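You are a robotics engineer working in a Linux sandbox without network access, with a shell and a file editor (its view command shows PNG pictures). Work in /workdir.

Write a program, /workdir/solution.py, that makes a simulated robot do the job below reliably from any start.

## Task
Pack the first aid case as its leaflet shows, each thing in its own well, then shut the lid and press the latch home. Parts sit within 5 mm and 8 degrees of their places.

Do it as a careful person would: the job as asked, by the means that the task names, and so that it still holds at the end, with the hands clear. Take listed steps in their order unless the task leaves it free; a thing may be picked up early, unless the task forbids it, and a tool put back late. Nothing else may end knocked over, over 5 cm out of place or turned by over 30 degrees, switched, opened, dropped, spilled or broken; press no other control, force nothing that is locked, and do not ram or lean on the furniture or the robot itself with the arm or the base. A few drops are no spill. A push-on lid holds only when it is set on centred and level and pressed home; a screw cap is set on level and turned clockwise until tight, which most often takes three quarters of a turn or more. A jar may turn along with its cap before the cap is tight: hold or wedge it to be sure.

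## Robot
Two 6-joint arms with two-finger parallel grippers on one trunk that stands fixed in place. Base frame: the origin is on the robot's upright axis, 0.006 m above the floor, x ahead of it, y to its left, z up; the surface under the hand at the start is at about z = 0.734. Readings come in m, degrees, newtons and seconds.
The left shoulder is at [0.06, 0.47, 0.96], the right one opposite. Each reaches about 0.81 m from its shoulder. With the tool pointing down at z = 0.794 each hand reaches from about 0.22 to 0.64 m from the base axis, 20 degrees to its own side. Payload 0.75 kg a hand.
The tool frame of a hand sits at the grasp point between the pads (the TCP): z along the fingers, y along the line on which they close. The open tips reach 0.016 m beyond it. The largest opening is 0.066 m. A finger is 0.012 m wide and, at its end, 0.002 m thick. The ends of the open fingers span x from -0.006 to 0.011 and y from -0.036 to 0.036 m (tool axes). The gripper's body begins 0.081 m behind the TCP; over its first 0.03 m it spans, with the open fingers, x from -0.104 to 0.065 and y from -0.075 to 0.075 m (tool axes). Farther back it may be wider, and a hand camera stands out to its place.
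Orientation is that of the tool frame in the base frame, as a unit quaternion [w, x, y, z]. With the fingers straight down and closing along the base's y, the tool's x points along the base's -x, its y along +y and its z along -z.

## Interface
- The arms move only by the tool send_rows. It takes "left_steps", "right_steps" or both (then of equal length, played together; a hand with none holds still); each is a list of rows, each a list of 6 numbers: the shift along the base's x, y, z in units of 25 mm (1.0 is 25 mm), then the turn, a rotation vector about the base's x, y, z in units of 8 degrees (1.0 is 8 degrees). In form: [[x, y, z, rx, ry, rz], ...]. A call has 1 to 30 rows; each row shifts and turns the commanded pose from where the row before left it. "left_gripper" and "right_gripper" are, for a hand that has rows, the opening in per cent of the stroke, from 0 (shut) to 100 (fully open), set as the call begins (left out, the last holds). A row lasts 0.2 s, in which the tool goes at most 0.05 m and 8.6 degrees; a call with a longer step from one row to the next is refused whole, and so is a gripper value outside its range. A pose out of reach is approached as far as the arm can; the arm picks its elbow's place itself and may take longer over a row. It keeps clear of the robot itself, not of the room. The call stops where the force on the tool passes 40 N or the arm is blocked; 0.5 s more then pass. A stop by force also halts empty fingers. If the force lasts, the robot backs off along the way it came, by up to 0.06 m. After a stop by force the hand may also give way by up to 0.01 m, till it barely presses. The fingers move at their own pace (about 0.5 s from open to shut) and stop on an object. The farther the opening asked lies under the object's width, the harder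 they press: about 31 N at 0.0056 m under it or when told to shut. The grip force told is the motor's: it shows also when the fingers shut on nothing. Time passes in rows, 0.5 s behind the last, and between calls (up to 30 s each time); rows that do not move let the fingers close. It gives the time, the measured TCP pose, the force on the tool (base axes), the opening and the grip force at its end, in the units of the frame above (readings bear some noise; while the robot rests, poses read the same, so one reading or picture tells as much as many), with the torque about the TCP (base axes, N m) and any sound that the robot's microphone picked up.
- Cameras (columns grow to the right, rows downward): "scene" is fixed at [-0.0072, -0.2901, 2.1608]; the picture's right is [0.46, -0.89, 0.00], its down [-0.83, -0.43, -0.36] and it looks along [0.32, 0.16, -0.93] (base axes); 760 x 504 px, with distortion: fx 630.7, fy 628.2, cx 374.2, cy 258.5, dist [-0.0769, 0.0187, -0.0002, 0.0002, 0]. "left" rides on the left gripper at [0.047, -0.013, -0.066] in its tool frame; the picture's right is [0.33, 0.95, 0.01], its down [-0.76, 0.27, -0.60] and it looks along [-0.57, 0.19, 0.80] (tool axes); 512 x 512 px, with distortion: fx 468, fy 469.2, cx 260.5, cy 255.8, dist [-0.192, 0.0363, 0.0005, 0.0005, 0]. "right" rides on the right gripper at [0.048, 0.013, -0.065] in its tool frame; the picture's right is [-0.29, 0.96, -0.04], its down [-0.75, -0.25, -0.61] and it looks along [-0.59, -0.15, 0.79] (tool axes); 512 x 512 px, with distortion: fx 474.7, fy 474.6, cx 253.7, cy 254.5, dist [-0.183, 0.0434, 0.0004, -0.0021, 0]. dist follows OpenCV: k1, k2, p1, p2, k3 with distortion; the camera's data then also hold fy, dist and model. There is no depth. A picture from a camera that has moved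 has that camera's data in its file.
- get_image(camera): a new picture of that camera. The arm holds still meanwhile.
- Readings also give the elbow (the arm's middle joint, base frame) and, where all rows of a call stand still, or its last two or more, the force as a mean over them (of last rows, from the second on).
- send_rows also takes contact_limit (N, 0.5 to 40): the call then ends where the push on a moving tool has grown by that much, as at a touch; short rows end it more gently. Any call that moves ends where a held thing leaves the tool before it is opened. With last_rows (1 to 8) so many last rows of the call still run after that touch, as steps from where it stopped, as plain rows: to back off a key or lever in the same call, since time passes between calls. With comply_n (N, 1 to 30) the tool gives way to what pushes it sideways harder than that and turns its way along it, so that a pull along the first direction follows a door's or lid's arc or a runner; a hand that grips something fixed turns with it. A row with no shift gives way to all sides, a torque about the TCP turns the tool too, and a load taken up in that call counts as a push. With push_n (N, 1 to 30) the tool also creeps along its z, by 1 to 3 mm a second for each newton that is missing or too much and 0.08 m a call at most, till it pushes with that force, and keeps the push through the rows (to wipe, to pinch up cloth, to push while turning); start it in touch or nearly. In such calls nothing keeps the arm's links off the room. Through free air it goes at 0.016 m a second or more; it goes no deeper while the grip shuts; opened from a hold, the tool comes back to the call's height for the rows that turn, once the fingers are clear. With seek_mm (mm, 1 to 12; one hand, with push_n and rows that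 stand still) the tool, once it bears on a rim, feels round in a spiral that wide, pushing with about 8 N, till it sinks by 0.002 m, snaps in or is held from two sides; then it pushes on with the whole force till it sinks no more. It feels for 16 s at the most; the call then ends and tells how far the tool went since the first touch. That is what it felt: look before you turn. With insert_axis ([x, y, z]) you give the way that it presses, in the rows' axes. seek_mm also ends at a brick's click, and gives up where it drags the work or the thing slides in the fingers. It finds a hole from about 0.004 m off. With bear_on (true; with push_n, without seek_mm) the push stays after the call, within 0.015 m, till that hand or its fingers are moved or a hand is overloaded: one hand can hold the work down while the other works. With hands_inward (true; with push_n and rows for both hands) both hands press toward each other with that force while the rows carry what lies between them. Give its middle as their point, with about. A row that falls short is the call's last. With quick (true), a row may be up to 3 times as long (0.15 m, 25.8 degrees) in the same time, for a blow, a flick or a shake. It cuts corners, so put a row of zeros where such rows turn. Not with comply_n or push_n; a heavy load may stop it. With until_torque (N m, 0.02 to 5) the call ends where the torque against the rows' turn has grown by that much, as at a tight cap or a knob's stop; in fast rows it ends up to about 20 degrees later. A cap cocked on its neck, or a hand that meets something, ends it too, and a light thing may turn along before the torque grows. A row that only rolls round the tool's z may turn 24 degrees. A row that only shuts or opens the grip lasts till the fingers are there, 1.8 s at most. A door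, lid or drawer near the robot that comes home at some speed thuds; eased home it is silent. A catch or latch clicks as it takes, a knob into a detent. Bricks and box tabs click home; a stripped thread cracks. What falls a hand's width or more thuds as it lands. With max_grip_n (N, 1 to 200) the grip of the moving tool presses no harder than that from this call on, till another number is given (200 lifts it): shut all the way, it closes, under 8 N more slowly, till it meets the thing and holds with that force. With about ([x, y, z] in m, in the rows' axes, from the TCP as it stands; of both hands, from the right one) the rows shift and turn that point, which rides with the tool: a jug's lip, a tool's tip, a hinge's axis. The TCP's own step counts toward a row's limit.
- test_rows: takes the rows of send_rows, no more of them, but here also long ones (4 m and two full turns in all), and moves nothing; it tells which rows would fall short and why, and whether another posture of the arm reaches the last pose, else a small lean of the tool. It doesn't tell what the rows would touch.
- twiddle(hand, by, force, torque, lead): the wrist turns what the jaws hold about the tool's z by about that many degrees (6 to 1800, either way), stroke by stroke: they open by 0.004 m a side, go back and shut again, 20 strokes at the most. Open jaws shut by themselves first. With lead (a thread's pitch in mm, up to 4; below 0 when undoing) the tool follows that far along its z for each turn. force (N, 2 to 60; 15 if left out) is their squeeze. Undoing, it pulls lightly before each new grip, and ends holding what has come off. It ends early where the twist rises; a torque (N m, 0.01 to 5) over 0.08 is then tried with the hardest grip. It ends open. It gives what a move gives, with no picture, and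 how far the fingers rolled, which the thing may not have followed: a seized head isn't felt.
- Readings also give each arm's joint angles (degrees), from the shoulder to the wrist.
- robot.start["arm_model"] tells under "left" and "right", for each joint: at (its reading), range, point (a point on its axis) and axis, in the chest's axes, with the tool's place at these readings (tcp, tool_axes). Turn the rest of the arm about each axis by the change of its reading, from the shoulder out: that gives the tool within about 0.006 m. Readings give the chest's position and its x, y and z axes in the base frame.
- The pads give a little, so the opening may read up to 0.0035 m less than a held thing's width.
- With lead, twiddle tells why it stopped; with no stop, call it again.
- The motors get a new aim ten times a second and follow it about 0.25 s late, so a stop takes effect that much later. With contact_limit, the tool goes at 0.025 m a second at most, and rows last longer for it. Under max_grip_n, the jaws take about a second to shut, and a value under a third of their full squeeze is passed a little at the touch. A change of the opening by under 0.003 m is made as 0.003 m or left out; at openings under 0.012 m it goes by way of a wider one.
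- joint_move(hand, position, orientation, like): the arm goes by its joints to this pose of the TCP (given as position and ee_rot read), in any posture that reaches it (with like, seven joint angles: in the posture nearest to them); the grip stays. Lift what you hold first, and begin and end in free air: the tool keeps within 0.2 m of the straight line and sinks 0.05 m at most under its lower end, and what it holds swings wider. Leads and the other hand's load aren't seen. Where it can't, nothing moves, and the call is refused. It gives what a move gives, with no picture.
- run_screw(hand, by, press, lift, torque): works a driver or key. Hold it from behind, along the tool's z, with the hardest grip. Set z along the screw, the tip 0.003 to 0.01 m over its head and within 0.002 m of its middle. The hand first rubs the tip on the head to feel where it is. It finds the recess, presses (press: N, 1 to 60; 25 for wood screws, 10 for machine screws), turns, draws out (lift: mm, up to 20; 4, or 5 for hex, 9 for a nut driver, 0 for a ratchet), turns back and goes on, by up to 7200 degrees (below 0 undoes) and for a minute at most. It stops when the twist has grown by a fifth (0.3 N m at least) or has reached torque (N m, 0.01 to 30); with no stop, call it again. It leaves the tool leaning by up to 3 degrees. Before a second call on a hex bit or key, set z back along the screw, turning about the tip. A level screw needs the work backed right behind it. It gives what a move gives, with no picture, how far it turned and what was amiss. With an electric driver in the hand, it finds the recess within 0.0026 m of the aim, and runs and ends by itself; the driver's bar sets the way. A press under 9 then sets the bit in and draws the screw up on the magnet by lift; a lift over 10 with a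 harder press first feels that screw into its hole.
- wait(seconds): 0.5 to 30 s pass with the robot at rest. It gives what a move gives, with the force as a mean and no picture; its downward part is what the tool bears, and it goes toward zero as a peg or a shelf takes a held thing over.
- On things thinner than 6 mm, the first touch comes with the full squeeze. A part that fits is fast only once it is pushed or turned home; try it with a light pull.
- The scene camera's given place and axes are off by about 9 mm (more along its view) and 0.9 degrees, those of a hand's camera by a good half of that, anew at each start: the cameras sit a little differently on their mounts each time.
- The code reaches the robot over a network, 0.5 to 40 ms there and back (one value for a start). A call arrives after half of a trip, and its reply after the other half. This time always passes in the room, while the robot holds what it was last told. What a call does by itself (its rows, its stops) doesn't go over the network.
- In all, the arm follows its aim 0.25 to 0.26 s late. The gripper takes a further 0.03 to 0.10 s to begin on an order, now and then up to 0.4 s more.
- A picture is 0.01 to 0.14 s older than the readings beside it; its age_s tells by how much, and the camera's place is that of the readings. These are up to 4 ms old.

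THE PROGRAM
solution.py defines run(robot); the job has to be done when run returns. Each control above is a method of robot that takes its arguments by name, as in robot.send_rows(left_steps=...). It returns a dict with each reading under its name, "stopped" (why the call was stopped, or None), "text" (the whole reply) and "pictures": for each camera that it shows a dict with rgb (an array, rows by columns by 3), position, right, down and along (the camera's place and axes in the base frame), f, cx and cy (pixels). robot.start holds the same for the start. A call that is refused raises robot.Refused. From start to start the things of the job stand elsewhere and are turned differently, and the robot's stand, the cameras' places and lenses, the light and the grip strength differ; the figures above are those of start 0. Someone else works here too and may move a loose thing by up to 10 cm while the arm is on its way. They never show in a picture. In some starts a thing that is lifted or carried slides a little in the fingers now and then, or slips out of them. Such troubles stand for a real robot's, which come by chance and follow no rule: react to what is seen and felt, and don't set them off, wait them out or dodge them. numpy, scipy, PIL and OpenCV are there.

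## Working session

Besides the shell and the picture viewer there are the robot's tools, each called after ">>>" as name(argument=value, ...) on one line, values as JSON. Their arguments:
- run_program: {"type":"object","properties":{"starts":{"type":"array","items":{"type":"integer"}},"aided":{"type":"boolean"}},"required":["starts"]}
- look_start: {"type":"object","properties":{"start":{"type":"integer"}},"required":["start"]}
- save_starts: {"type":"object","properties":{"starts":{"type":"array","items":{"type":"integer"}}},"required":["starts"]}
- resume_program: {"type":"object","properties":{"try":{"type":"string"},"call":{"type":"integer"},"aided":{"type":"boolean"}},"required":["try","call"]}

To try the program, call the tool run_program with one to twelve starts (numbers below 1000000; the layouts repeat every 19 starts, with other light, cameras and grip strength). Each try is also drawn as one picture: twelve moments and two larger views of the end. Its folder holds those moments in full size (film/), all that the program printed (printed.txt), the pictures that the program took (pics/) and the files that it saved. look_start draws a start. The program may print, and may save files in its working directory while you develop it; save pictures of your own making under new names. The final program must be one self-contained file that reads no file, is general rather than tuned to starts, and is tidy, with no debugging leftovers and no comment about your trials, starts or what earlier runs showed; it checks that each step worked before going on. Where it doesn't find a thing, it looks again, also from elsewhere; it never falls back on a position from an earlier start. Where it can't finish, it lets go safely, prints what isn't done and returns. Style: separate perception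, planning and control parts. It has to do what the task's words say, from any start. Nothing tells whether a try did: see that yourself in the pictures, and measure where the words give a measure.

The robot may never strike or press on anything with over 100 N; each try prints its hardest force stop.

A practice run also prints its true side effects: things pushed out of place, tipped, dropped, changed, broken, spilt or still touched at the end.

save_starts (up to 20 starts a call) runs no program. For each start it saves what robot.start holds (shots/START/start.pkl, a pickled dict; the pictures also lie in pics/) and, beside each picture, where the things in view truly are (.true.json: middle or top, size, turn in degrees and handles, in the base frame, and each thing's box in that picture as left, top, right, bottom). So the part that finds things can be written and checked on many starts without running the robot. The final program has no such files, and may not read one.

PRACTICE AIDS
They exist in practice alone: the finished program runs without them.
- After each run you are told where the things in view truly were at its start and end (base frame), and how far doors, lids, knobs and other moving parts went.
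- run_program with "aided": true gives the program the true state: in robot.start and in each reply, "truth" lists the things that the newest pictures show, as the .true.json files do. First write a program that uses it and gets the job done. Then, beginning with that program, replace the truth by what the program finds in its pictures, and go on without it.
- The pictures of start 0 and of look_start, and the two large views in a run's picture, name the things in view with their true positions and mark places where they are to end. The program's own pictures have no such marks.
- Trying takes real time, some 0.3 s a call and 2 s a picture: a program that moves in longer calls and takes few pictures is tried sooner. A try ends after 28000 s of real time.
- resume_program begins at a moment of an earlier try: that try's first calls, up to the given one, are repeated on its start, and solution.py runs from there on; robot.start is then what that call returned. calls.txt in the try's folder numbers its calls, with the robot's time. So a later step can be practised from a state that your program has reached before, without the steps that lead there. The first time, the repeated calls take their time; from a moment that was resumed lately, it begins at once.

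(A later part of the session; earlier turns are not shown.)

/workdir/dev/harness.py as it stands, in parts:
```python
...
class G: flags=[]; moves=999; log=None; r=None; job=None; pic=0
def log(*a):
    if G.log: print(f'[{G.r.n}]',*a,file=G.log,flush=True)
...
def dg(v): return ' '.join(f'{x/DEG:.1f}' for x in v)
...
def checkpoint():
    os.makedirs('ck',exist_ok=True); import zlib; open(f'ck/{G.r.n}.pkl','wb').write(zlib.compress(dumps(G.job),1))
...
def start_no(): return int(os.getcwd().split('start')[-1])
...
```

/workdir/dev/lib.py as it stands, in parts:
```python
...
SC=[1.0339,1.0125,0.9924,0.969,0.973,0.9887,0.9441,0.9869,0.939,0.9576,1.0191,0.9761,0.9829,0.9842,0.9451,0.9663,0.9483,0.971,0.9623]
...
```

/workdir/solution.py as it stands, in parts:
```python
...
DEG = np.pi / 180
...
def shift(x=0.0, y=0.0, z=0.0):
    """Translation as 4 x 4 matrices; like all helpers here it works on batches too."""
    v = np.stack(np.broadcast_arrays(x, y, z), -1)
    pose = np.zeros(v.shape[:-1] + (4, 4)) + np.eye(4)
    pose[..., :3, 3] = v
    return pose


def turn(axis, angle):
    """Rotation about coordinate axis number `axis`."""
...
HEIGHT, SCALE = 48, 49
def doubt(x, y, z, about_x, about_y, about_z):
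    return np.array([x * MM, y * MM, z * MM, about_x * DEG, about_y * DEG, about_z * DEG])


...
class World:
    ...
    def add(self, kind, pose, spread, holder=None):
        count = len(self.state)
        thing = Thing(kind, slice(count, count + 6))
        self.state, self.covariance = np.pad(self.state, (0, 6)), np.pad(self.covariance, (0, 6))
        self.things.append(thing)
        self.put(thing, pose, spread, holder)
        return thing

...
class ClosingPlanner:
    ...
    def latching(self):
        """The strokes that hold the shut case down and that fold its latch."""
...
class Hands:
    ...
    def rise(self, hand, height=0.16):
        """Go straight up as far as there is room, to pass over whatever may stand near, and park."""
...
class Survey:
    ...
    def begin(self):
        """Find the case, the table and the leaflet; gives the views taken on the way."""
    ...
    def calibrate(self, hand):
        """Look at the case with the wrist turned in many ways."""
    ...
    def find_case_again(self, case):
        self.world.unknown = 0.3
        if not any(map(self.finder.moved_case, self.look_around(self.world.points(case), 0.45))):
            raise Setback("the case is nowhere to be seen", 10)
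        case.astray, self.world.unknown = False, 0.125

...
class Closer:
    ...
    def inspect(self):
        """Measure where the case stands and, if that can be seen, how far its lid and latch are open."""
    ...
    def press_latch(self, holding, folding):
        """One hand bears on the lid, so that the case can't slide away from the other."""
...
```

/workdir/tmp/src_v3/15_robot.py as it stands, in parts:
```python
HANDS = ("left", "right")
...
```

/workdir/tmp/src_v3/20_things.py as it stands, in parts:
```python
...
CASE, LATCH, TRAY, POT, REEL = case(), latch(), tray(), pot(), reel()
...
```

>>> run_program(starts=[7600,7601,7604,7608,7609,7612,7618])

```text
start 7600: the program ran to its end; ended at 2019 s after 754 calls; force stops 0; side effects: none; picture: runs/077_start7600/film.png
truly, at the start (base frame, m): first aid case middle [0.419, -0.032, 0.784], turned 177.0 degrees; white dressing carton middle [0.312, -0.163, 0.753], turned 87.0 degrees; purple lozenge carton middle [0.368, 0.301, 0.76], turned 135.0 degrees; yellow plaster carton middle [0.445, 0.336, 0.774], turned 23.0 degrees; small saline bottle middle [0.62, 0.296, 0.795], turned -180.0 degrees; small antiseptic bottle middle [0.288, 0.116, 0.795], turned 84.0 degrees; red balm pot middle [0.504, -0.375, 0.757], turned -78.0 degrees; long crepe bandage middle [0.513, 0.373, 0.749]; long crepe bandage middle [0.522, 0.114, 0.749]; long crepe bandage middle [0.587, 0.2, 0.749]; lift out tray middle [0.355, -0.318, 0.748], turned -61.0 degrees; short crepe bandage middle [0.375, 0.211, 0.747]; plaster tape reel middle [0.46, -0.199, 0.748], turned 101.0 degrees; plaster tape reel middle [0.38, -0.525, 0.748], turned 125.0 degrees; green latch middle [0.412, -0.192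, 1.011], turned to 70.0 degrees (shut 0.0, open 80.0); case lid middle [0.412, -0.177, 0.909], turned to 110.0 degrees (shut 0.0, open 110.0)
truly, at the end (base frame, m): first aid case middle [0.381, -0.068, 0.784], turned -157.0 degrees; white dressing carton middle [0.467, -0.031, 0.758], turned -157.0 degrees; purple lozenge carton middle [0.428, -0.082, 0.765], turned 23.0 degrees; yellow plaster carton middle [0.326, -0.087, 0.78], turned -157.0 degrees; small saline bottle middle [0.296, -0.145, 0.8], turned 151.0 degrees; small antiseptic bottle middle [0.265, -0.07, 0.8], turned -9.0 degrees; red balm pot middle [0.402, -0.019, 0.763], turned -151.0 degrees; long crepe bandage middle [0.384, -0.121, 0.79]; long crepe bandage middle [0.364, -0.071, 0.79]; long crepe bandage middle [0.343, -0.023, 0.79]; lift out tray middle [0.447, -0.038, 0.815], turned -158.0 degrees; short crepe bandage middle [0.409, -0.053, 0.818]; plaster tape reel middle [0.451, 0.005, 0.819], turned 151.0 degrees; plaster tape reel middle [0.481, -0.065, 0.819], turned -59.0 degrees
truly, parts that move: green latch turns from 0 (shut) to 80 (open) degrees: 70 at the start, -0 to 70.1 on the way, -0 at the end; case lid turns from 0 (shut) to 110 (open) degrees: 110 at the start, -0 to 110 on the way, -0 at the end; green case handle turns from 0 (shut) to 90 (open) degrees: 0 at the start, 0 to 0.2 on the way, -0 at the end
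The case is packed, shut and latched.

start 7601: the program ran to its end; ended at 1731 s after 611 calls; force stops 0; side effects: none; picture: runs/077_start7601/film.png
truly, at the start (base frame, m): first aid case middle [0.46, -0.057, 0.784], turned -80.0 degrees; white dressing carton middle [0.505, -0.453, 0.754], turned 130.0 degrees; purple lozenge carton middle [0.364, 0.341, 0.761], turned -84.0 degrees; yellow plaster carton middle [0.547, 0.125, 0.775], turned 77.0 degrees; small saline bottle middle [0.421, 0.17, 0.795], turned 67.0 degrees; small antiseptic bottle middle [0.28, 0.094, 0.795], turned 39.0 degrees; red balm pot middle [0.525, -0.284, 0.758], turned 18.0 degrees; long crepe bandage middle [0.46, 0.305, 0.75]; long crepe bandage middle [0.26, 0.269, 0.75]; long crepe bandage middle [0.589, 0.304, 0.75]; lift out tray middle [0.401, -0.305, 0.75], turned -85.0 degrees; short crepe bandage middle [0.357, 0.263, 0.748]; plaster tape reel middle [0.565, -0.363, 0.749], turned -148.0 degrees; plaster tape reel middle [0.634, -0.154, 0.749], turned -99.0 degrees; green latch middle [0.615, -0.029, 1.007], turned to 70.0 degrees (shut 0.0, open 80.0); case lid middle [0.601, -0.032, 0.907], turned to 110.0 degrees (shut 0.0, open 110.0)
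truly, at the end (base frame, m): first aid case middle [0.408, -0.059, 0.784], turned -105.0 degrees; white dressing carton middle [0.428, 0.03, 0.759], turned -105.0 degrees; purple lozenge carton middle [0.446, -0.03, 0.766], turned 75.0 degrees; yellow plaster carton middle [0.391, -0.114, 0.78], turned 74.0 degrees; small saline bottle middle [0.416, -0.169, 0.8], turned 95.0 degrees; small antiseptic bottle middle [0.338, -0.15, 0.8], turned -140.0 degrees; red balm pot middle [0.38, -0.013, 0.764], turned 5.0 degrees; long crepe bandage middle [0.45, -0.089, 0.79]; long crepe bandage middle [0.351, -0.06, 0.79]; long crepe bandage middle [0.401, -0.076, 0.79]; lift out tray middle [0.423, 0.009, 0.815], turned -105.0 degrees; short crepe bandage middle [0.412, -0.029, 0.818]; plaster tape reel middle [0.464, 0.019, 0.818], turned 148.0 degrees; plaster tape reel middle [0.391, 0.038, 0.818], turned -169.0 degrees
truly, parts that move: green latch turns from 0 (shut) to 80 (open) degrees: 70 at the start, -0 to 70 on the way, -0 at the end; case lid turns from 0 (shut) to 110 (open) degrees: 110 at the start, -0 to 110 on the way, -0 at the end; green case handle turns from 0 (shut) to 90 (open) degrees: 0 at the start, 0 to 0.1 on the way, -0 at the end
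Setback: the plaster tape reel is not where it should be.
The case is packed, shut and latched.

start 7604: the program ran to its end; ended at 2064 s after 779 calls; force stops 0; side effects: none; picture: runs/077_start7604/film.png
truly, at the start (base frame, m): first aid case middle [0.541, 0.026, 0.791], turned 31.0 degrees; white dressing carton middle [0.384, -0.484, 0.762], turned -38.0 degrees; purple lozenge carton middle [0.574, -0.18, 0.769], turned 24.0 degrees; yellow plaster carton middle [0.701, 0.265, 0.782], turned 159.0 degrees; small saline bottle middle [0.324, -0.093, 0.802], turned -4.0 degrees; small antiseptic bottle middle [0.362, 0.365, 0.802], turned -36.0 degrees; red balm pot middle [0.351, 0.011, 0.766], turned -167.0 degrees; long crepe bandage middle [0.436, 0.247, 0.759]; long crepe bandage middle [0.558, 0.361, 0.759]; long crepe bandage middle [0.299, 0.143, 0.759]; lift out tray middle [0.365, -0.288, 0.758], turned -2.0 degrees; short crepe bandage middle [0.552, -0.308, 0.757]; plaster tape reel middle [0.507, -0.503, 0.758], turned -165.0 degrees; plaster tape reel middle [0.481, 0.398, 0.758], turned 123.0 degrees; green latch middle [0.463, 0.156, 1.006], turned to 70.0 degrees (shut 0.0, open 80.0); case lid middle [0.47, 0.144, 0.91], turned to 110.0 degrees (shut 0.0, open 110.0)
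truly, at the end (base frame, m): first aid case middle [0.434, 0.031, 0.791], turned 14.0 degrees; white dressing carton middle [0.349, 0.008, 0.767], turned -166.0 degrees; yellow plaster carton middle [0.49, 0.041, 0.788], turned -166.0 degrees; small saline bottle middle [0.524, 0.09, 0.807], turned 64.0 degrees; small antiseptic bottle middle [0.542, 0.016, 0.807], turned 87.0 degrees; long crepe bandage middle [0.464, -0.016, 0.798]; long crepe bandage middle [0.451, 0.033, 0.797]; long crepe bandage middle [0.441, 0.08, 0.797]; lift out tray middle [0.37, 0.012, 0.821], turned 14.0 degrees; short crepe bandage middle [0.408, 0.023, 0.823]; plaster tape reel middle [0.361, -0.027, 0.825], turned 92.0 degrees; plaster tape reel middle [0.343, 0.043, 0.825], turned 129.0 degrees
truly, parts that move: green latch turns from 0 (shut) to 80 (open) degrees: 70 at the start, -0 to 70.1 on the way, -0 at the end; case lid turns from 0 (shut) to 110 (open) degrees: 110 at the start, -0 to 110 on the way, -0 at the end; green case handle turns from 0 (shut) to 90 (open) degrees: 0 at the start, 0 to 0.1 on the way, -0 at the end
Setback: the long crepe bandage sits badly in the fingers.
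Setback: the red balm pot is not where it should be.
The case is packed, shut and latched.

start 7608: the program ran to its end; ended at 3868 s after 1278 calls; force stops 0; side effects: none; picture: runs/077_start7608/film.png
truly, at the start (base frame, m): first aid case middle [0.524, 0.003, 0.788], turned -30.0 degrees; white dressing carton middle [0.44, -0.376, 0.759], turned -61.0 degrees; purple lozenge carton middle [0.565, -0.389, 0.766], turned 99.0 degrees; yellow plaster carton middle [0.342, 0.222, 0.779], turned -1.0 degrees; small saline bottle middle [0.574, 0.33, 0.798], turned -157.0 degrees; small antiseptic bottle middle [0.419, 0.555, 0.798], turned 23.0 degrees; red balm pot middle [0.67, 0.206, 0.764], turned -114.0 degrees; long crepe bandage middle [0.478, 0.252, 0.756]; long crepe bandage middle [0.276, 0.437, 0.756]; long crepe bandage middle [0.401, 0.339, 0.756]; lift out tray middle [0.411, -0.217, 0.756], turned -62.0 degrees; short crepe bandage middle [0.54, -0.272, 0.754]; plaster tape reel middle [0.309, -0.148, 0.755], turned 52.0 degrees; plaster tape reel middle [0.573, 0.231, 0.755], turned 13.0 degrees; green latch middle [0.597, 0.129, 0.995], turned to 70.0 degrees (shut 0.0, open 80.0); case lid middle [0.59, 0.117, 0.901], turned to 110.0 degrees (shut 0.0, open 110.0)
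truly, at the end (base frame, m): first aid case middle [0.448, 0.001, 0.788], turned -20.0 degrees; white dressing carton middle [0.365, 0.027, 0.764], turned 160.0 degrees; yellow plaster carton middle [0.497, -0.019, 0.784], turned 161.0 degrees; small saline bottle middle [0.551, 0.001, 0.803], turned -83.0 degrees; small antiseptic bottle middle [0.525, -0.068, 0.803], turned 73.0 degrees; long crepe bandage middle [0.446, -0.052, 0.794]; long crepe bandage middle [0.463, -0.007, 0.793]; long crepe bandage middle [0.477, 0.039, 0.793]; lift out tray middle [0.387, 0.021, 0.816], turned -19.0 degrees; short crepe bandage middle [0.42, 0.01, 0.819]; plaster tape reel middle [0.358, -0.007, 0.82], turned -31.0 degrees; plaster tape reel middle [0.382, 0.059, 0.82], turned 106.0 degrees
truly, parts that move: green latch turns from 0 (shut) to 80 (open) degrees: 70 at the start, -0 to 70 on the way, -0 at the end; case lid turns from 0 (shut) to 110 (open) degrees: 110 at the start, -0 to 110 on the way, -0 at the end; green case handle turns from 0 (shut) to 90 (open) degrees: 0 at the start, 0 to 0 on the way, -0 at the end
Setback: the red balm pot is not where it should be.
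Setback: the red balm pot is not where it should be.
Setback: the red balm pot is not where it should be.
Setback: the red balm pot is not where it should be.
Setback: the red balm pot is not where it should be.
Setback: the red balm pot is not where it should be.
Setback: no hand can get at the next piece of work.
The case is packed, shut and latched.

start 7609: the program ran to its end; ended at 2418 s after 880 calls; force stops 0; side effects: none; picture: runs/077_start7609/film.png
truly, at the start (base frame, m): first aid case middle [0.383, -0.036, 0.788], turned -84.0 degrees; white dressing carton middle [0.446, -0.48, 0.76], turned -93.0 degrees; purple lozenge carton middle [0.532, 0.147, 0.766], turned -60.0 degrees; yellow plaster carton middle [0.45, 0.154, 0.779], turned 7.0 degrees; small saline bottle middle [0.357, 0.341, 0.799], turned 20.0 degrees; small antiseptic bottle middle [0.308, 0.277, 0.799], turned -43.0 degrees; red balm pot middle [0.601, -0.239, 0.764], turned -158.0 degrees; long crepe bandage middle [0.54, 0.38, 0.756]; long crepe bandage middle [0.447, 0.335, 0.756]; long crepe bandage middle [0.646, 0.239, 0.756]; lift out tray middle [0.383, -0.276, 0.756], turned -81.0 degrees; short crepe bandage middle [0.624, -0.052, 0.754]; plaster tape reel middle [0.359, 0.166, 0.755], turned 178.0 degrees; plaster tape reel middle [0.567, -0.475, 0.755], turned 95.0 degrees; case lid middle [0.518, -0.021, 0.905], turned to 110.0 degrees (shut 0.0, open 110.0); green latch middle [0.531, -0.02, 1.0], turned to 70.0 degrees (shut 0.0, open 80.0)
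truly, at the end (base frame, m): first aid case middle [0.429, 0.114, 0.788], turned -59.0 degrees; white dressing carton middle [0.381, 0.189, 0.765], turned 121.0 degrees; yellow plaster carton middle [0.455, 0.065, 0.785], turned 121.0 degrees; small saline bottle middle [0.511, 0.047, 0.804], turned 149.0 degrees; small antiseptic bottle middle [0.446, 0.008, 0.804], turned 126.0 degrees; red balm pot middle [0.381, 0.126, 0.769], turned -80.0 degrees; long crepe bandage middle [0.437, 0.098, 0.794]; long crepe bandage middle [0.478, 0.124, 0.794]; long crepe bandage middle [0.394, 0.073, 0.794]; lift out tray middle [0.392, 0.169, 0.818], turned -59.0 degrees; short crepe bandage middle [0.41, 0.137, 0.82]; plaster tape reel middle [0.414, 0.204, 0.821], turned -102.0 degrees; plaster tape reel middle [0.351, 0.166, 0.821], turned 81.0 degrees; green case handle middle [0.448, 0.123, 0.88], turned to -0.0 degrees (shut 0.0, open 90.0)
truly, parts that move: case lid turns from 0 (shut) to 110 (open) degrees: 110 at the start, -0 to 110 on the way, -0 at the end; green latch turns from 0 (shut) to 80 (open) degrees: 70 at the start, 0 to 77 on the way, -0 at the end; green case handle turns from 0 (shut) to 90 (open) degrees: 0 at the start, 0 to 0.1 on the way, -0 at the end
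Setback: the red balm pot sits askew.
Setback: no hand can get at the next piece of work.
Setback: the red balm pot is not where it should be.
Setback: the short crepe bandage is not where it should be.
The case is packed, shut and latched.

start 7612: the program ran to its end; ended at 2207 s after 852 calls; force stops 0; side effects: none; picture: runs/077_start7612/film.png
truly, at the start (base frame, m): first aid case middle [0.469, -0.17, 0.78], turned -89.0 degrees; white dressing carton middle [0.503, -0.454, 0.75], turned 107.0 degrees; purple lozenge carton middle [0.3, 0.036, 0.757], turned 166.0 degrees; yellow plaster carton middle [0.47, 0.261, 0.77], turned 10.0 degrees; small saline bottle middle [0.594, 0.16, 0.79], turned -122.0 degrees; small antiseptic bottle middle [0.612, -0.116, 0.79], turned 146.0 degrees; red balm pot middle [0.591, -0.292, 0.754], turned 76.0 degrees; long crepe bandage middle [0.283, -0.155, 0.746]; long crepe bandage middle [0.564, 0.033, 0.746]; long crepe bandage middle [0.348, 0.256, 0.746]; lift out tray middle [0.334, -0.397, 0.746], turned -94.0 degrees; short crepe bandage middle [0.351, -0.632, 0.745]; plaster tape reel middle [0.374, 0.206, 0.746], turned -126.0 degrees; plaster tape reel middle [0.529, -0.605, 0.746], turned 57.0 degrees; green latch middle [0.622, -0.168, 0.996], turned to 70.0 degrees (shut 0.0, open 80.0); case lid middle [0.608, -0.168, 0.899], turned to 110.0 degrees (shut 0.0, open 110.0)
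truly, at the end (base frame, m): first aid case middle [0.4, -0.057, 0.78], turned -116.0 degrees; white dressing carton middle [0.436, 0.025, 0.755], turned -116.0 degrees; yellow plaster carton middle [0.371, -0.107, 0.776], turned 64.0 degrees; small saline bottle middle [0.386, -0.164, 0.796], turned 142.0 degrees; small antiseptic bottle middle [0.317, -0.13, 0.796], turned 157.0 degrees; red balm pot middle [0.382, -0.009, 0.76], turned 108.0 degrees; long crepe bandage middle [0.391, -0.071, 0.786]; long crepe bandage middle [0.345, -0.048, 0.786]; long crepe bandage middle [0.435, -0.093, 0.786]; lift out tray middle [0.427, 0.007, 0.81], turned -116.0 degrees; short crepe bandage middle [0.412, -0.027, 0.812]; plaster tape reel middle [0.469, 0.008, 0.813], turned -4.0 degrees; plaster tape reel middle [0.403, 0.041, 0.813], turned 56.0 degrees
truly, parts that move: green latch turns from 0 (shut) to 80 (open) degrees: 70 at the start, -0 to 70 on the way, -0 at the end; case lid turns from 0 (shut) to 110 (open) degrees: 110 at the start, -0 to 110 on the way, -0 at the end; green case handle turns from 0 (shut) to 90 (open) degrees: 0 at the start, 0 to 0.1 on the way, -0 at the end
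Setback: the long crepe bandage sits badly in the fingers.
The case is packed, shut and latched.

start 7618: the program ran to its end; ended at 3347 s after 1443 calls; force stops 0; side effects: none; picture: runs/077_start7618/film.png
truly, at the start (base frame, m): first aid case middle [0.466, -0.052, 0.778], turned -89.0 degrees; white dressing carton middle [0.613, -0.419, 0.749], turned -4.0 degrees; purple lozenge carton middle [0.555, 0.37, 0.756], turned 92.0 degrees; yellow plaster carton middle [0.571, 0.299, 0.769], turned -42.0 degrees; small saline bottle middle [0.603, 0.1, 0.789], turned 48.0 degrees; small antiseptic bottle middle [0.606, 0.171, 0.789], turned 26.0 degrees; red balm pot middle [0.395, -0.308, 0.754], turned -22.0 degrees; long crepe bandage middle [0.479, 0.178, 0.746]; long crepe bandage middle [0.294, 0.239, 0.746]; long crepe bandage middle [0.353, 0.167, 0.746]; lift out tray middle [0.474, -0.49, 0.745], turned 120.0 degrees; short crepe bandage middle [0.601, -0.231, 0.744]; plaster tape reel middle [0.28, 0.311, 0.745], turned 113.0 degrees; plaster tape reel middle [0.605, -0.167, 0.745], turned 110.0 degrees; green latch middle [0.616, -0.048, 0.99], turned to 70.0 degrees (shut 0.0, open 80.0); case lid middle [0.602, -0.049, 0.895], turned to 110.0 degrees (shut 0.0, open 110.0)
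truly, at the end (base frame, m): first aid case middle [0.423, -0.043, 0.778], turned -85.0 degrees; white dressing carton middle [0.411, 0.045, 0.754], turned 95.0 degrees; yellow plaster carton middle [0.424, -0.098, 0.774], turned -85.0 degrees; small saline bottle middle [0.467, -0.139, 0.794], turned 70.0 degrees; small antiseptic bottle middle [0.391, -0.147, 0.794], turned 54.0 degrees; red balm pot middle [0.383, -0.012, 0.759], turned -133.0 degrees; long crepe bandage middle [0.471, -0.055, 0.784]; long crepe bandage middle [0.372, -0.064, 0.784]; long crepe bandage middle [0.423, -0.06, 0.784]; lift out tray middle [0.413, 0.024, 0.808], turned -85.0 degrees; short crepe bandage middle [0.416, -0.015, 0.809]; plaster tape reel middle [0.448, 0.045, 0.811], turned -26.0 degrees; plaster tape reel middle [0.376, 0.039, 0.811], turned 29.0 degrees
truly, parts that move: green latch turns from 0 (shut) to 80 (open) degrees: 70 at the start, 4.2 to 78.5 on the way, 7 at the end; case lid turns from 0 (shut) to 110 (open) degrees: 110 at the start, -0 to 110 on the way, -0 at the end; green case handle turns from 0 (shut) to 90 (open) degrees: 0 at the start, 0 to 0 on the way, -0 at the end
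Setback: the case won't shut.
Setback: the case won't shut.
Setback: the case won't shut.
Not done: pressing the latch home.
```

```bash
cd /workdir && cat dev/endcheck.py && head -c 600 tmp/ends064.txt && cat src/80_close.py src/57_closing.py
```

```text
exec(open('/workdir/dev/lib.py').read())
# lines: start; name x y z [yaw] in mm; ...
N=dict(w=WHITE_CARTON,p=PURPLE_CARTON,o=POT,y=YELLOW_CARTON,l=LONG_BANDAGE,s=SALINE,a=ANTISEPTIC,t=TRAY,h=SHORT_BANDAGE,r=REEL); A={}
for line in sys.stdin:
    s,c,*rest=line.split(';'); sc=SC[int(s)%19]; x,y,z,yaw=map(float,c.split())
    H=shift(x*MM,y*MM,z*MM)@turn(2,yaw*DEG)@shift(0,-3.1*MM*sc,-45.8*MM*sc); out=s
    for r in rest:
        k,*v=r.split(); v=np.array(v,float); p=carry(inverse(H),v[None,:3]*MM)[0]
        e=min(((p-sc*carry((TRAY_SEAT.pose if seat.holder is TRAY else np.eye(4))@seat.pose,seat.kind.shape.middle[None])[0])/MM for seat in SEATS if seat.kind is N[k]),key=np.linalg.norm)
        A.setdefault(k,[]).append(e)
        out+=f' {k}{np.linalg.norm(e):.1f}'+(f'/{(v[3]-yaw+90)%180-90:.0f}' if len(v)>3 else '')+(f'{e.round(1)}' if np.linalg.norm(e)>3.8 or k in 'th' else '')
    print(out)
if len(sys.argv)>1:
    for k in A: print(k,np.mean(A[k],0).round(1),np.std(A[k],0).round(1),np.min(A[k],0).round(1),np.max(A[k],0).round(1))
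3810;416 7 794 -18;y 471 -12 790 162;s 528 10 810;a 504 -65 810;l 414 -50 800;l 448 49 800;l 432 0 800;t 349 26 825 -18;h 386 15 828;r 341 70 828;r 319 -4 828
3817;374 47 782 92;w 379 -40 758 -88;p 346 10 765 -90;y 374 102 778 92;s 334 146 798;a 412 149 798;o 411 13 762;l 377 63 788;l 425 65 788;l 324 62 788;t 378 -21 811 91;h 379 17 813;r 343 -40 815;r 415 -39 815
5711;397 41 786 -84;w 385 130 762 95;y 399 -15 782 95;s 442 -57 802;a 367 -65 802;o 356 72 767;l 445 29 792;l 395 23 792;l 344 19 792;t 387 107 816 -84;h 392 71 818;r 348 122 820;r 421 132 820
5713;417 -74 797 -167;w 505 -50 772 13;class Closer:
    """Shuts the lid and presses the latch home."""

    def __init__(self, world, hands, eyes, finder, planner):
        self.world, self.hands, self.eyes, self.finder, self.planner = world, hands, eyes, finder, planner
        self.presses, self.clicked = 0, False

    def inspect(self):
        """Measure where the case stands and, if that can be seen, how far its lid and latch are open."""
        world, case, places, found = self.world, self.world.first(CASE), [], False
        world.loosen(case, doubt(5, 5, 0, 0, 0, 3))
        for attempt, distance in enumerate((0.22, 0.3, 0.3, 0.4)):
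            latch = world.covers()[1][1]
            front = carry(latch, np.mgrid[-30:31:10, -9:-8, -30:1:5].reshape(3, -1).T * MM)
            hand = HANDS[(int(latch[1, 3] < 0) + attempt) % 2]
            self.hands.park(other_hand(hand))
            view = self.hands.look_at(hand, np.vstack([front, world.points(case, most=25)]), distance, slant=(20, 65),
                                      effort=0.05, unlike=[*places, *carry(latch, np.array([X, -X, Z]))])
            if view and self.eyes.confirm(view, case):
                found = True
                if self.finder.covers(view):
                    world.ghosts = []
                    return True
            places += [world.camera(view)[:3, 3]] if view else []
        if not found:
            raise lost(case)
        return False

    def approach(self, stroke, opening):
        """Bring a hand to where its work begins; gives the rest of the stroke, corrected by a last look."""
        world, hands, hand, case = self.world, self.hands, stroke.hand, self.world.first(CASE)
        planned = inverse(world.pose(case)) @ stroke.tools
        hands.grip(hand, opening)
        hands.go(hand, solve_joints(hand, stroke.tools[0]))
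        if self.eyes.confirm(self.eyes.take(hand), case) is False:
            raise lost(case)
        hands.slide(hand, world.pose(case) @ planned[1], 0.01, learning=0.7)
        return world.pose(case) @ planned[2:]

    def shut_lid(self, stroke):
        world, hand = self.world, stroke.hand
        self.hands.park(other_hand(hand))
        tools = self.approach(stroke, STROKE)
        world.ghosts, world.lid = world.covers(), 0.0
        try:
            self.hands.arms[hand].follow([solve_joints(hand, tools[:-1])], 0.012, learning=0.0)
        finally:
            self.hands.slide(hand, world.tool(hand) @ inverse(tools[-2]) @ tools[-1], 0.006, learning=0.0)
        self.hands.withdraw(hand)

    def press_latch(self, holding, folding):
        """One hand bears on the lid, so that the case can't slide away from the other."""
        world, hands = self.world, self.hands
        holder, pusher = hands.arms[holding.hand], hands.arms[folding.hand]
        hands.park(pusher.hand)
        on_lid = self.approach(holding, 0.0)[-1]
        try:
            hands.slide(holder.hand, on_lid, 0.006, learning=0.0)
            holder.bear(-Z, min(18 + 3 * self.presses, 25), 0.012)
            pusher.follow([solve_joints(pusher.hand, self.approach(folding, 0.0))], 0.006, learning=0.0)
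            world.latch, self.presses = 0.0, self.presses + 1
            on_latch, inward = world.tool(pusher.hand), world.pose(world.first(CASE))[:3, 1]
            try:
                pusher.bear(inward, 33, 0.012)
            finally:
                self.clicked |= pusher.heard("click")
                hands.slide(pusher.hand, shift(*-0.008 * inward) @ on_latch, 0.01, learning=0.0)
                hands.withdraw(pusher.hand)
        finally:
            hands.slide(holder.hand, shift(z=0.015) @ on_lid, 0.01, learning=0.0)
        hands.withdraw(holder.hand)

    def close(self):
        """Tells whether the case is shut and latched; if not, the hands can't get at it where it stands."""
        world = self.world
        for _ in range(8):
            seen = self.inspect()
            if world.lid > 60 * DEG:
                act, strokes = self.shut_lid, [self.planner.lowering()]
            elif world.lid > 4 * DEG:
                raise Setback("something keeps the lid from shutting", 10)
            elif (self.clicked and world.latch < 15 * DEG) or (seen and self.presses > 1 and world.lid + world.latch < 2.5 * DEG):
                return True
            else:
                act, strokes = self.press_latch, self.planner.latching()
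            if not all(stroke.hand for stroke in strokes) or self.planner.cost() == np.inf:
                return False
            act(*strokes)
        raise Setback("the case won't shut", 10)


DEEPEST = 0.04  # how far beyond a surface an arm is aimed, at most, to press on it


@dataclass
class Stroke:
    """Tool poses for one hand, from open space to the end of its work."""
    hand: str = None
    tools: np.ndarray = None
    cost: float = np.inf


class ClosingPlanner:
    """Finds how the hands can lower the lid and press the latch."""

    def __init__(self, world, motion):
        self.world, self.motion = world, motion

    def _reach(self, hand, tools):
        """Joint angles along rows of tool poses, and the worst strain up to each of them."""
        q = solve_joints(hand, tools)
        jump = np.abs(np.diff(q, axis=1, prepend=q[:, :1])).max(-1) > 25 * DEG
        return q, np.maximum.accumulate(np.where(jump, np.inf, self.motion.strain(hand, q)), 1)

    def _lid_holds(self, parts, corner, inward, onward, count=2500):
        """Rows of tool poses in the lid's frame, with the open jaws astride a wall near a corner.

        The hand turns a little along each row. The rim would catch on a fingertip, so each row
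        comes with the shift that takes the fingers out sideways, past that corner.
        """
        first, last = (self.motion.random.uniform([-0.9 * free - 0.1, 0.16 - 0.7 * free, -0.35], [1.2, 0.55, 0.35], (count, 1, 3))
                       for free in (1, 0))
        slant, dip, cant = np.moveaxis(first + parts[:, None] * (last - first), -1, 0)
        back, flip = np.linspace(0.014, 0.06, count)[:, None], np.resize([-90, 90], (count, 1)) * DEG
        way = unit(inward + slant[..., None] * onward - dip[..., None] * Z)
        holds = turn(2, heading(way)) @ turn(1, np.arccos(way[..., 2])) @ turn(2, cant + flip) @ shift(*-TIP)
        overlap, back = (least + np.abs(holds[..., :3, 1] @ axis) * STROKE / 2
                         for least, axis in ((0.015, inward), (back, onward)))
        holds[..., :3, 3] += corner + overlap[..., None] * inward - back[..., None] * onward - 0.0075 * dip[..., None] * Z
        return holds, (back + slant * overlap + 0.035)[..., None] * onward, dip > 0.15

    def lowering(self):
        """The stroke that takes the lid along its arc and slips out as low as it can."""
        world, best = self.world, Stroke()
        angles = np.r_[np.arange(world.lid, 25 * DEG, -7 * DEG), np.arange(22, 7, -2) * DEG]
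        lids, parts = world.within(CASE, lid_pose(angles)), np.minimum((world.lid - angles) / (0.8 * world.lid), 1)
        covers = Obstacles([(*cover, world.scale) for cover in world.covers()])
        rest = Obstacles.around(world, [LID, LATCH.shape])
        fall = np.r_[np.inf, np.where(angles < 55 * DEG, 0.3 * angles / DEG, np.inf)]
        for side, along, hand in itertools.product((-1, 1), (1, 0), HANDS):
            corner = (LID.middle + LID.half * [side, -1, 0]) * world.scale
            holds, exits, may_leave = self._lid_holds(parts, corner, *((Y, side * X), (-side * X, -Y))[along])
            body, (q, strain) = Body(world, hand, STROKE), self._reach(hand, lids @ holds)
            counts = (strain < 1.5).sum(1)
            efforts = (3 * strain[np.arange(len(q)), counts - 1] + 30 * (0.15 + holds[:, -1, 1, 3])
                       + 15 * (1 - np.abs(holds[..., 2, 1]).min(1)))
            for k in np.argsort(efforts + fall[counts])[:150]:
                if efforts[k] + fall[counts[k]] >= best.cost:
                    break
                swung = (lids[0] @ inverse(lids))[:, None] @ link_frames(hand, q[k])
                clear = (rest.clearance(body, q[k]) > np.minimum(0.02 * angles, 0.01)) & (covers.clearance(body, swung) > 3 * MM)
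                for count in range(min(clear.cumprod().sum(), counts[k]), 0, -1):
                    if efforts[k] + fall[count] >= best.cost or not may_leave[k, count - 1]:
                        break
                    tools = [*(lids @ holds[k])[:count], lids[count - 1] @ shift(*exits[k, count - 1]) @ holds[k, count - 1]]
                    out = self.motion.line(hand, *tools[-2:])
                    if rest.clearance(body, out).min() > 3 * MM and self.motion.strain(hand, out).max() < 2:
                        entry = self.motion.way_out(body, Obstacles.around(world), tools[0], 0.04)
                        best = best if entry is None else Stroke(hand, np.array([entry, *tools]), efforts[k] + fall[count])
                        break
        return best

    def _touching(self, hand, points, push, touched=(), extra=()):
        """The stroke of a shut hand's tip through points of the case, at the last of which it is to push."""
        world, body = self.world, Body(self.world, hand, 0.0)
        turns = to_pose(np.pad(Rotation.random(5000, self.motion.random).as_rotvec(), ((0, 0), (3, 0))))
        turns = turns[(turns[:, :3, 2] @ push > 0.4) & (turns[:, 2, 2] < 0)]
        tips = carry(turns, np.vstack([finger_points(side, 0.0, [16])[0] for side in (-1, 1)]))
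        weights = np.exp(tips @ push / MM)[..., None]
        foremost = (weights * tips).sum(1)[:, None] / weights.sum(1)[:, None]
        offsets = np.vstack([points, points[-1] + DEEPEST * push]) * world.scale - foremost
        tools = world.within(CASE, np.eye(4)) @ shift(*np.moveaxis(offsets, -1, 0)) @ turns[:, None]
        q, strain = self._reach(hand, tools)
        costs = 3 * strain[:, -1] + 6 * (1 - turns[:, :3, 2] @ unit(push - 0.5 * Z))
        order = np.argsort(costs)[:np.isfinite(costs).sum()]
        clear = solve_joints(hand, shift(*world.within(CASE, np.eye(4))[:3, :3] @ push * -0.008 * (not touched))
                             @ tools[order, -2])
        costs[order] += tightness(Obstacles.around(world, touched, extra=extra).clearance(body, clear) - MM)
        for k in np.argsort(costs)[:min(np.isfinite(costs).sum(), 20)]:
            entry = self.motion.way_out(body, Obstacles.around(world), tools[k, 0])
            if entry is not None:
                return Stroke(hand, np.array([entry, *tools[k, :-1]]), costs[k])
        return Stroke()

    def latching(self):
        """The strokes that hold the shut case down and that fold its latch."""
        world, best = self.world, (Stroke(), Stroke())
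        arc = carry(latch_pose(0.0, np.linspace(world.latch + 20 * DEG, 4 * DEG, 8)), LATCH_FACE[None])[:, 0]
        for hand in HANDS:
            folding = self._touching(hand, arc, Y, [LATCH.shape])
            if not folding.hand:
                continue
            frames = link_frames(hand, solve_joints(hand, folding.tools[[0, 1, -1]]))
            arm = [(shape, frame[link], 1.1) for link, shape in {**LIMBS, 5: HAND}.items() for frame in frames]
            for x in (0, -40, 40, -80, 80):
                points = carry(lid_pose(0.0), np.array([(x, -115, 41 + gap) for gap in (15, 0)]) * MM)
                holding = self._touching(other_hand(hand), points, -Z, extra=arm)
                holding.cost += (x / 40) ** 2
                best = min(best, (holding, folding), key=lambda pair: pair[0].cost + pair[1].cost)
        return best

    def cost(self):
        """What it would cost to shut and latch the case where it stands."""
        with self.world.supposing():
            strokes = [self.lowering()] if self.world.lid > 60 * DEG else []
            self.world.lid = 0.0
            return sum(stroke.cost for stroke in [*strokes, *self.latching()]) / 2
```

View /workdir/runs/077_start7618/film.png

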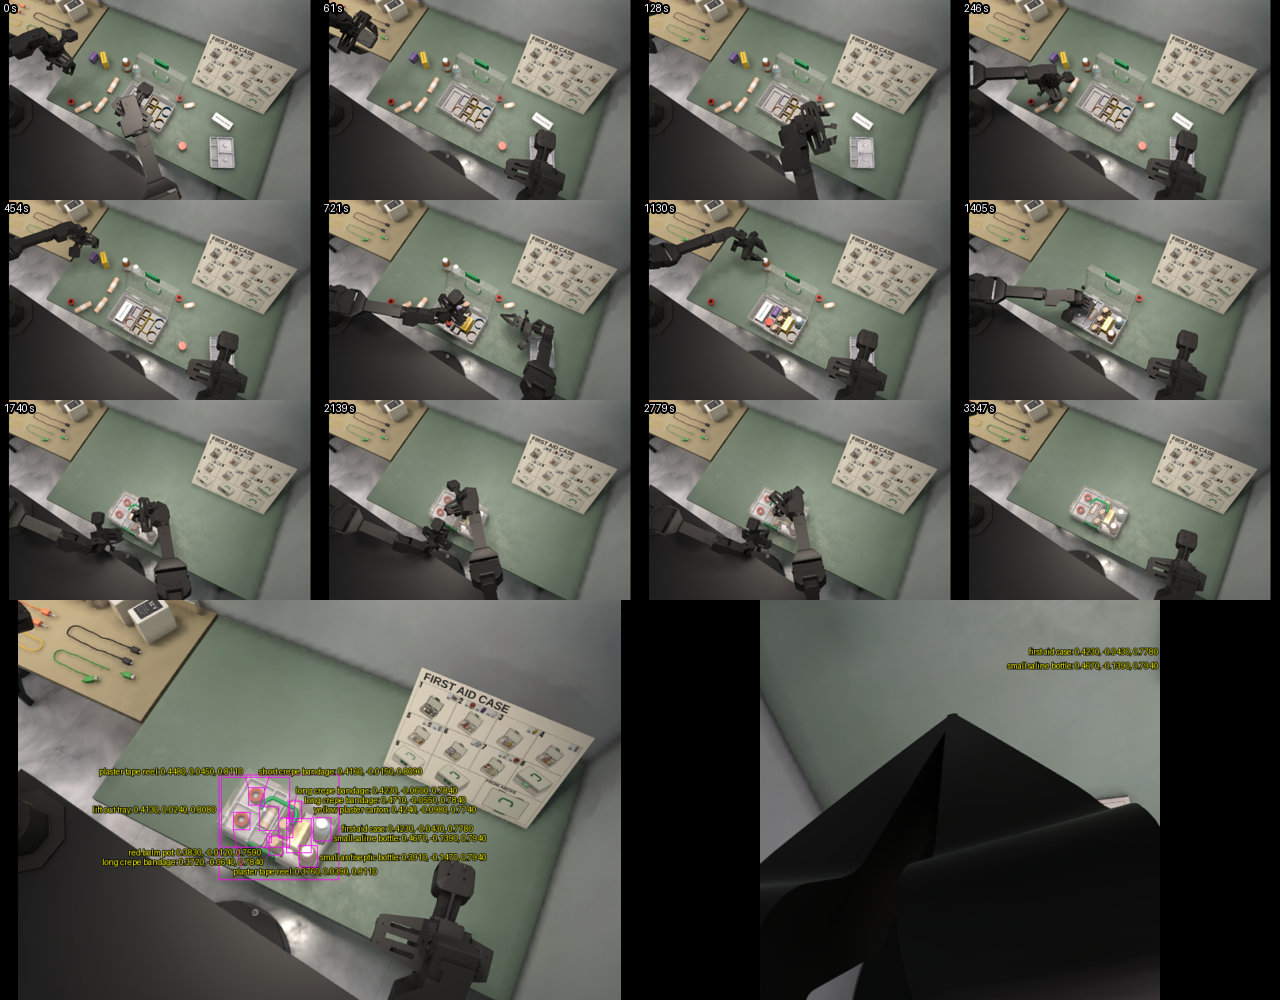

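```bash
cd /workdir && awk '{printf "%s%s ", ($4=="get_image")?"\n"$1"P":"", ($4=="get_image")?"@"$2:"."}' runs/077_start7618/calls.txt | awk -F'[P@]' '$1>560 && $1<760'; for d in runs/065_* runs/061_*; do echo $d; grep "bear" $d/log.txt | awk '{printf "%s%s ",$3,($4=="bearCLICK")?"!":""; for(i=1;i<=NF;i++) if($i=="F"){s=""; for(j=i+1;$j!="w";j++) s=s $j; printf "%s ",s}}' | cut -c1-400; echo; done
```

```text
566P@1549.0 . . . 
570P@1568.1 . . . . . . . . . . 
581P@1589.0 . . . . . . . . . . . . . . . . . . . . 
602P@1629.1 . . . 
606P@1644.5 . . . . . . . . . . . 
618P@1665.7 . . . . . . . . . . . . . . . . . . . . . 
640P@1708.1 . . 
643P@1720.0 . . . . . . . . . . . . 
656P@1741.7 . . . . . . . . . . . . . . . . . . . . 
677P@1780.6 . . 
680P@1792.6 . . . . . . . . . . . . . 
694P@1816.1 . . . . . . . . . . . . . . . . . . . . 
715P@1855.3 . . . 
719P@1871.0 . . . . . . . . . . . . . 
733P@1897.9 . . . . . . . . . . . . . . . . . . . 
753P@1932.6 . . 
756P@1946.1 . . . . . . . . . . . . . 
runs/065_start5700
r [-11.-19.1.] r [-5.-10.-6.] r [3.3.-1.] r [-13.-19.8.] r [12.20.5.] l [8.1.-9.] l [7.4.-9.] l [1.10.5.] l [-4.14.5.] l [2.13.-4.] l [3.13.-9.] l! [-0.12.0.] 

runs/065_start5701
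r [-11.-12.5.] r [4.4.4.] r [-11.-10.9.] r [-9.-10.11.] r [-10.-12.14.] l [-2.-14.-5.] l [-2.-13.-5.] l [-5.-13.-5.] l [-10.-10.-2.] l [-12.-10.-4.] l [-14.-10.-2.] l [-16.-8.-3.] l! [-16.-11.-4.] 

runs/065_start5702
r [-7.-5.4.] r [-6.-7.5.] r [-4.-2.9.] r [-10.-10.10.] r [9.9.7.] l [-3.-17.-5.] l [-3.-17.-4.] l [-8.-11.-5.] l [-10.-18.-3.] l [-13.-7.1.] l [-17.-11.-2.] l [-18.-9.-4.] l [-13.-1.-1.] r [-8.-8.6.] r [-12.-12.6.] r [-9.-9.9.] r [-11.-11.13.] r [-13.-12.14.] r [-2.-4.20.] l [-2.-18.-0.] l [-4.-18.0.] l [-8.-10.-1.] l [-15.2.5.] l [-16.-6.-3.] l [-16.-13.-4.] l [-21.7.5.] l [-21.-9.-2.] l [-21.-15

runs/065_start5703
r [-11.-15.1.] r [-12.-16.3.] r [-11.-18.5.] r [-9.-12.8.] r [-11.-16.9.] l [3.4.-3.] l [2.6.4.] l [3.10.5.] l [7.12.-7.] l [7.9.-7.] l! [5.14.-3.] 

runs/065_start5706
r [-6.-6.6.] r [-13.-13.6.] r [-13.-13.7.] r [6.2.16.] r [-9.-10.13.] l [-3.-13.-6.] l [-3.-15.-4.] l [-5.-17.-5.] l [-9.-16.-5.] l! [-8.-15.-6.] 

runs/065_start5707
r [-10.-17.1.] r [-10.-17.3.] r [-10.-17.4.] r [-10.-18.7.] r [-9.-16.11.] l [8.0.-6.] l [7.4.-8.] l [9.3.-8.] l! [9.5.-8.] 

runs/065_start5718
l [-12.16.5.] l [-0.1.10.] l [4.-4.12.] l [-9.12.13.] l [-0.3.15.] r [-2.10.-7.] r [-1.5.-7.] r [-9.-2.-4.] r [-7.9.-7.] r [-11.7.-8.] r [-15.1.-6.] r! [-15.2.4.] 

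runs/061_start3804
l [-8.10.4.] l [-10.13.5.] l [4.-6.17.] l [-4.5.13.] l [-10.13.13.] r [14.0.-8.] r [13.-4.-6.] r [-10.-19.6.] r [12.-11.-6.] r [8.-16.-6.] r [17.-15.-6.] r! [7.-21.-6.] 

runs/061_start3805
l [-12.20.4.] l [-12.18.6.] l [9.-13.2.] l [-13.20.11.] l [-7.9.16.] r [0.3.4.] r [-4.-1.6.] r [-11.-9.5.] r [-11.-13.8.] r [-13.-9.6.] r [-16.-14.9.] r [-16.-13.6.] r! [-10.-6.4.] 

runs/061_start3808
l [-8.13.4.] l [-11.17.5.] l [-5.11.9.] l [-11.16.9.] l [4.-8.18.] r [4.-3.-2.] r [-1.-7.5.] r [-0.-11.6.] r [4.-11.-6.] r! [4.-8.-3.] 

runs/061_start3809
r [-9.-4.6.] r [-11.-6.7.] r [-5.-2.10.] r [-11.-4.12.] r [-10.-5.14.] l [-7.4.3.] l [-9.4.6.] l [-16.18.8.] l! [-15.9.4.] 

runs/061_start3812
l [-5.8.7.] l [-11.15.6.] l [-12.19.10.] l [11.-16.7.] l [7.-7.19.] r [-4.11.-5.] r [-9.-7.4.] r [-9.7.-4.] r [-12.12.-6.] r [-17.-4.6.] r! [-16.2.4.] 

runs/061_start3815
r [-12.-12.4.] r [11.11.2.] r [-5.-4.14.] r [-10.-11.12.] r [-2.-3.15.] l [-1.-14.-6.] l [-7.-4.4.] l [-12.12.4.] l [-12.1.2.] l [-11.-13.-4.] l! [-18.7.3.] 

runs/061_start3816
l [-6.10.4.] l [-8.13.6.] l [-8.11.8.] l [-8.16.11.] l [-4.7.14.] r [9.0.-10.] r [8.-2.-8.] r [8.-4.-10.] r [8.-8.-7.] r [8.-8.-9.] r! [7.-11.-9.] 
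```

```bash
cd /workdir && grep -n "LATCH" src/20_things.py | head; grep -n "def latch" -A14 src/20_things.py | head -40; grep -n "def push_torques" -B1 -A10 src/15_robot.py; cat > dev/latch0.py <<'E'
exec(open('/workdir/dev/lib.py').read())
def run(robot):
    job=begin(robot); w=job.world; w.lid=0.0; w.unknown=0.11
    for h in HANDS: job.hands.rise(h,0.42)
    w.state[HEIGHT]=CASE_AT[2]-0.046*SC[start_no()%19]
    case=w.add(CASE,shift(*CASE_AT[:2],w.table+0.0025)@turn(2,CASE_AT[3]*DEG),doubt(20,20,.3,.1,.1,4))
    job.survey.find_case_again(case); views=[]
    for h in HANDS: views+=job.survey.calibrate(h)
    w.unknown=0.0; w.desk=shift(0.57,-0.12)
    checkpoint(); print('ck',G.r.n)
    job.closer.inspect(); log('covers',dg([w.lid,w.latch])); job.closer.press_latch(*job.closer.planner.latching()); job.closer.inspect(); log('covers',dg([w.lid,w.latch])); checkpoint(); print(G.r.n)
E
echo "CASE_AT=(0.423,-0.043,0.778,-85); exec(open('/workdir/dev/latch0.py').read())" > solution.py
```

```text
196:HINGE, LATCH_PIVOT = shift(0, 83.6 * MM, 95.5 * MM), shift(0, -169.3 * MM, 10.8 * MM)
198:LATCH_FACE = np.array([0, -5.8, -27]) * MM  # where the latch is pressed
200:CASE, LATCH, TRAY, POT, REEL = case(), latch(), tray(), pot(), reel()
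275:    return lid_pose(lid) @ LATCH_PIVOT @ turn(0, -np.asarray(angle))
280:    lid = wrap(heading(LATCH_PIVOT[1:3, 3]) - heading((pose - HINGE)[1:3, 3]))
184:def latch():
185-    shape = Shape(1.5).box((-38, 38), (-5.8, -3.2), (-34, 3.1), GREEN)
186-    shape.faces((-38, 38), (-3.2, 3), (-3, 3), GREEN)
187-    for a, b in ((11.6, 4.2), (4.2, 11.6)):
188-        shape.faces((-a, a), (-6, -5.8), (-13.2 - b, -13.2 + b), WHITE)
189-    arm = np.array([(0, 0, 11.6), (4.2, 0, 11.6), (4.2, 0, 4.2), (11.6, 0, 4.2), (11.6, 0, 0)])
190-    for mirror, k in itertools.product(itertools.product((-1, 1), (1,), (-1, 1)), range(4)):
191-        shape.line(*arm[k:k + 2] * mirror + (0, -6, -13.2))
192-    return Kind("latch", shape.finish())
193-
194-
195-FLOOR, LEDGE, RIM = 4.0, 61.6, 93.05
196-HINGE, LATCH_PIVOT = shift(0, 83.6 * MM, 95.5 * MM), shift(0, -169.3 * MM, 10.8 * MM)
197-LID = Shape().box((-133, 133), (-165, -2.5), (-2.5, 41), WHITE).block((-56, 56), (-92, -35), (41, 56)).finish()
198-LATCH_FACE = np.array([0, -5.8, -27]) * MM  # where the latch is pressed
--
274:def latch_pose(lid, angle):
275-    return lid_pose(lid) @ LATCH_PIVOT @ turn(0, -np.asarray(angle))
276-
277-
278-def cover_angles(pose):
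279-    """How far lid and latch stand open, from the latch's pose in the case."""
280-    lid = wrap(heading(LATCH_PIVOT[1:3, 3]) - heading((pose - HINGE)[1:3, 3]))
281-    return lid, wrap(-heading(pose[1:3, 1]) - lid)
282-
283-
284-def leaflet_shape(width):
285-    """The leaflet's board; it leans back from its lower edge, which lies along y."""
286-    return Shape(8.0).box((0, 0.75 * width / MM), (-width / 2 / MM, width / 2 / MM), (-4, 0), PAPER).finish()
287-
288-
67-
68:def push_torques(hand, q, force):
69-    """What the joints must give for the fingertips to push with a force."""
70-    frames = link_frames(hand, q)
71-    return (np.cross(carry(frames[5], TIP[None]) - frames[:, :3, 3], force) * frames[range(6), :3, AXES]).sum(1)
72-
73-
74-def finger_points(side, opening, heights):
75-    """Points (height, 5, 3) along the four long edges and the back of a finger."""
76-    half, inner, outer = (np.interp(heights, FINGER[:, 0], FINGER[:, k]) * MM for k in (1, 2, 3))
77-    rows = [np.c_[PAD[0] + k * half, side * (opening / 2 + face), np.asarray(heights) * MM]
78-            for k, face in ((-1, inner), (1, inner), (-1, outer), (0, outer), (1, outer))]
```

>>> resume_program(try="077_start7618", call=566, aided=true)

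```text
start 7618: the program crashed; ended at 1549 s after 0 calls; force stops 0; side effects: none; picture: runs/078_start7618/film.png
truly, at the start (base frame, m): first aid case middle [0.466, -0.052, 0.778], turned -89.0 degrees; white dressing carton middle [0.613, -0.419, 0.749], turned -4.0 degrees; purple lozenge carton middle [0.555, 0.37, 0.756], turned 92.0 degrees; yellow plaster carton middle [0.571, 0.299, 0.769], turned -42.0 degrees; small saline bottle middle [0.603, 0.1, 0.789], turned 48.0 degrees; small antiseptic bottle middle [0.606, 0.171, 0.789], turned 26.0 degrees; red balm pot middle [0.395, -0.308, 0.754], turned -22.0 degrees; long crepe bandage middle [0.479, 0.178, 0.746]; long crepe bandage middle [0.294, 0.239, 0.746]; long crepe bandage middle [0.353, 0.167, 0.746]; lift out tray middle [0.474, -0.49, 0.745], turned 120.0 degrees; short crepe bandage middle [0.601, -0.231, 0.744]; plaster tape reel middle [0.28, 0.311, 0.745], turned 113.0 degrees; plaster tape reel middle [0.605, -0.167, 0.745], turned 110.0 degrees; green latch middle [0.616, -0.048, 0.99], turned to 70.0 degrees (shut 0.0, open 80.0); case lid middle [0.602, -0.049, 0.895], turned to 110.0 degrees (shut 0.0, open 110.0)
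truly, at the end (base frame, m): first aid case middle [0.392, -0.054, 0.778], turned -88.0 degrees; white dressing carton middle [0.387, 0.035, 0.754], turned 92.0 degrees; purple lozenge carton middle [0.419, -0.019, 0.761], turned 92.0 degrees; yellow plaster carton middle [0.39, -0.109, 0.774], turned -88.0 degrees; small saline bottle middle [0.43, -0.151, 0.794], turned 68.0 degrees; small antiseptic bottle middle [0.356, -0.155, 0.794], turned 51.0 degrees; red balm pot middle [0.355, -0.021, 0.759], turned -136.0 degrees; long crepe bandage middle [0.439, -0.068, 0.784]; long crepe bandage middle [0.34, -0.071, 0.784]; long crepe bandage middle [0.391, -0.07, 0.784]; lift out tray middle [0.388, 0.013, 0.808], turned -88.0 degrees; short crepe bandage middle [0.388, -0.025, 0.809]; plaster tape reel middle [0.424, 0.033, 0.811], turned -29.0 degrees; plaster tape reel middle [0.351, 0.031, 0.811], turned 26.0 degrees; green latch middle [0.295, -0.057, 0.838], turned to 78.3 degrees (shut 0.0, open 80.0); case lid middle [0.389, -0.054, 0.855], turned to -0.0 degrees (shut 0.0, open 110.0)
truly, parts that move: green latch turns from 0 (shut) to 80 (open) degrees: 70 at the start, 52.7 to 78.5 on the way, 78.3 at the end; case lid turns from 0 (shut) to 110 (open) degrees: 110 at the start, -0 to 110 on the way, -0 at the end; green case handle turns from 0 (shut) to 90 (open) degrees: 0 at the start, 0 to 0 on the way, 0 at the end
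Traceback (most recent call last):
  File "<string>", line 3, in run
  File "harness", line 83, in begin
  File "/workdir/src/90_run.py", line 6, in __init__
    self.world = world = World(robot.start)
                         ~~~~~^^^^^^^^^^^^^
  File "/workdir/src/35_world.py", line 67, in __init__
    self.mounts = {hand: inverse(read_tool(start, hand)) @ read_camera(start["pictures"][hand]) for hand in HANDS}
                                                                       ~~~~~~~~~~~~~~~~~^^^^^^
KeyError: 'left'
```

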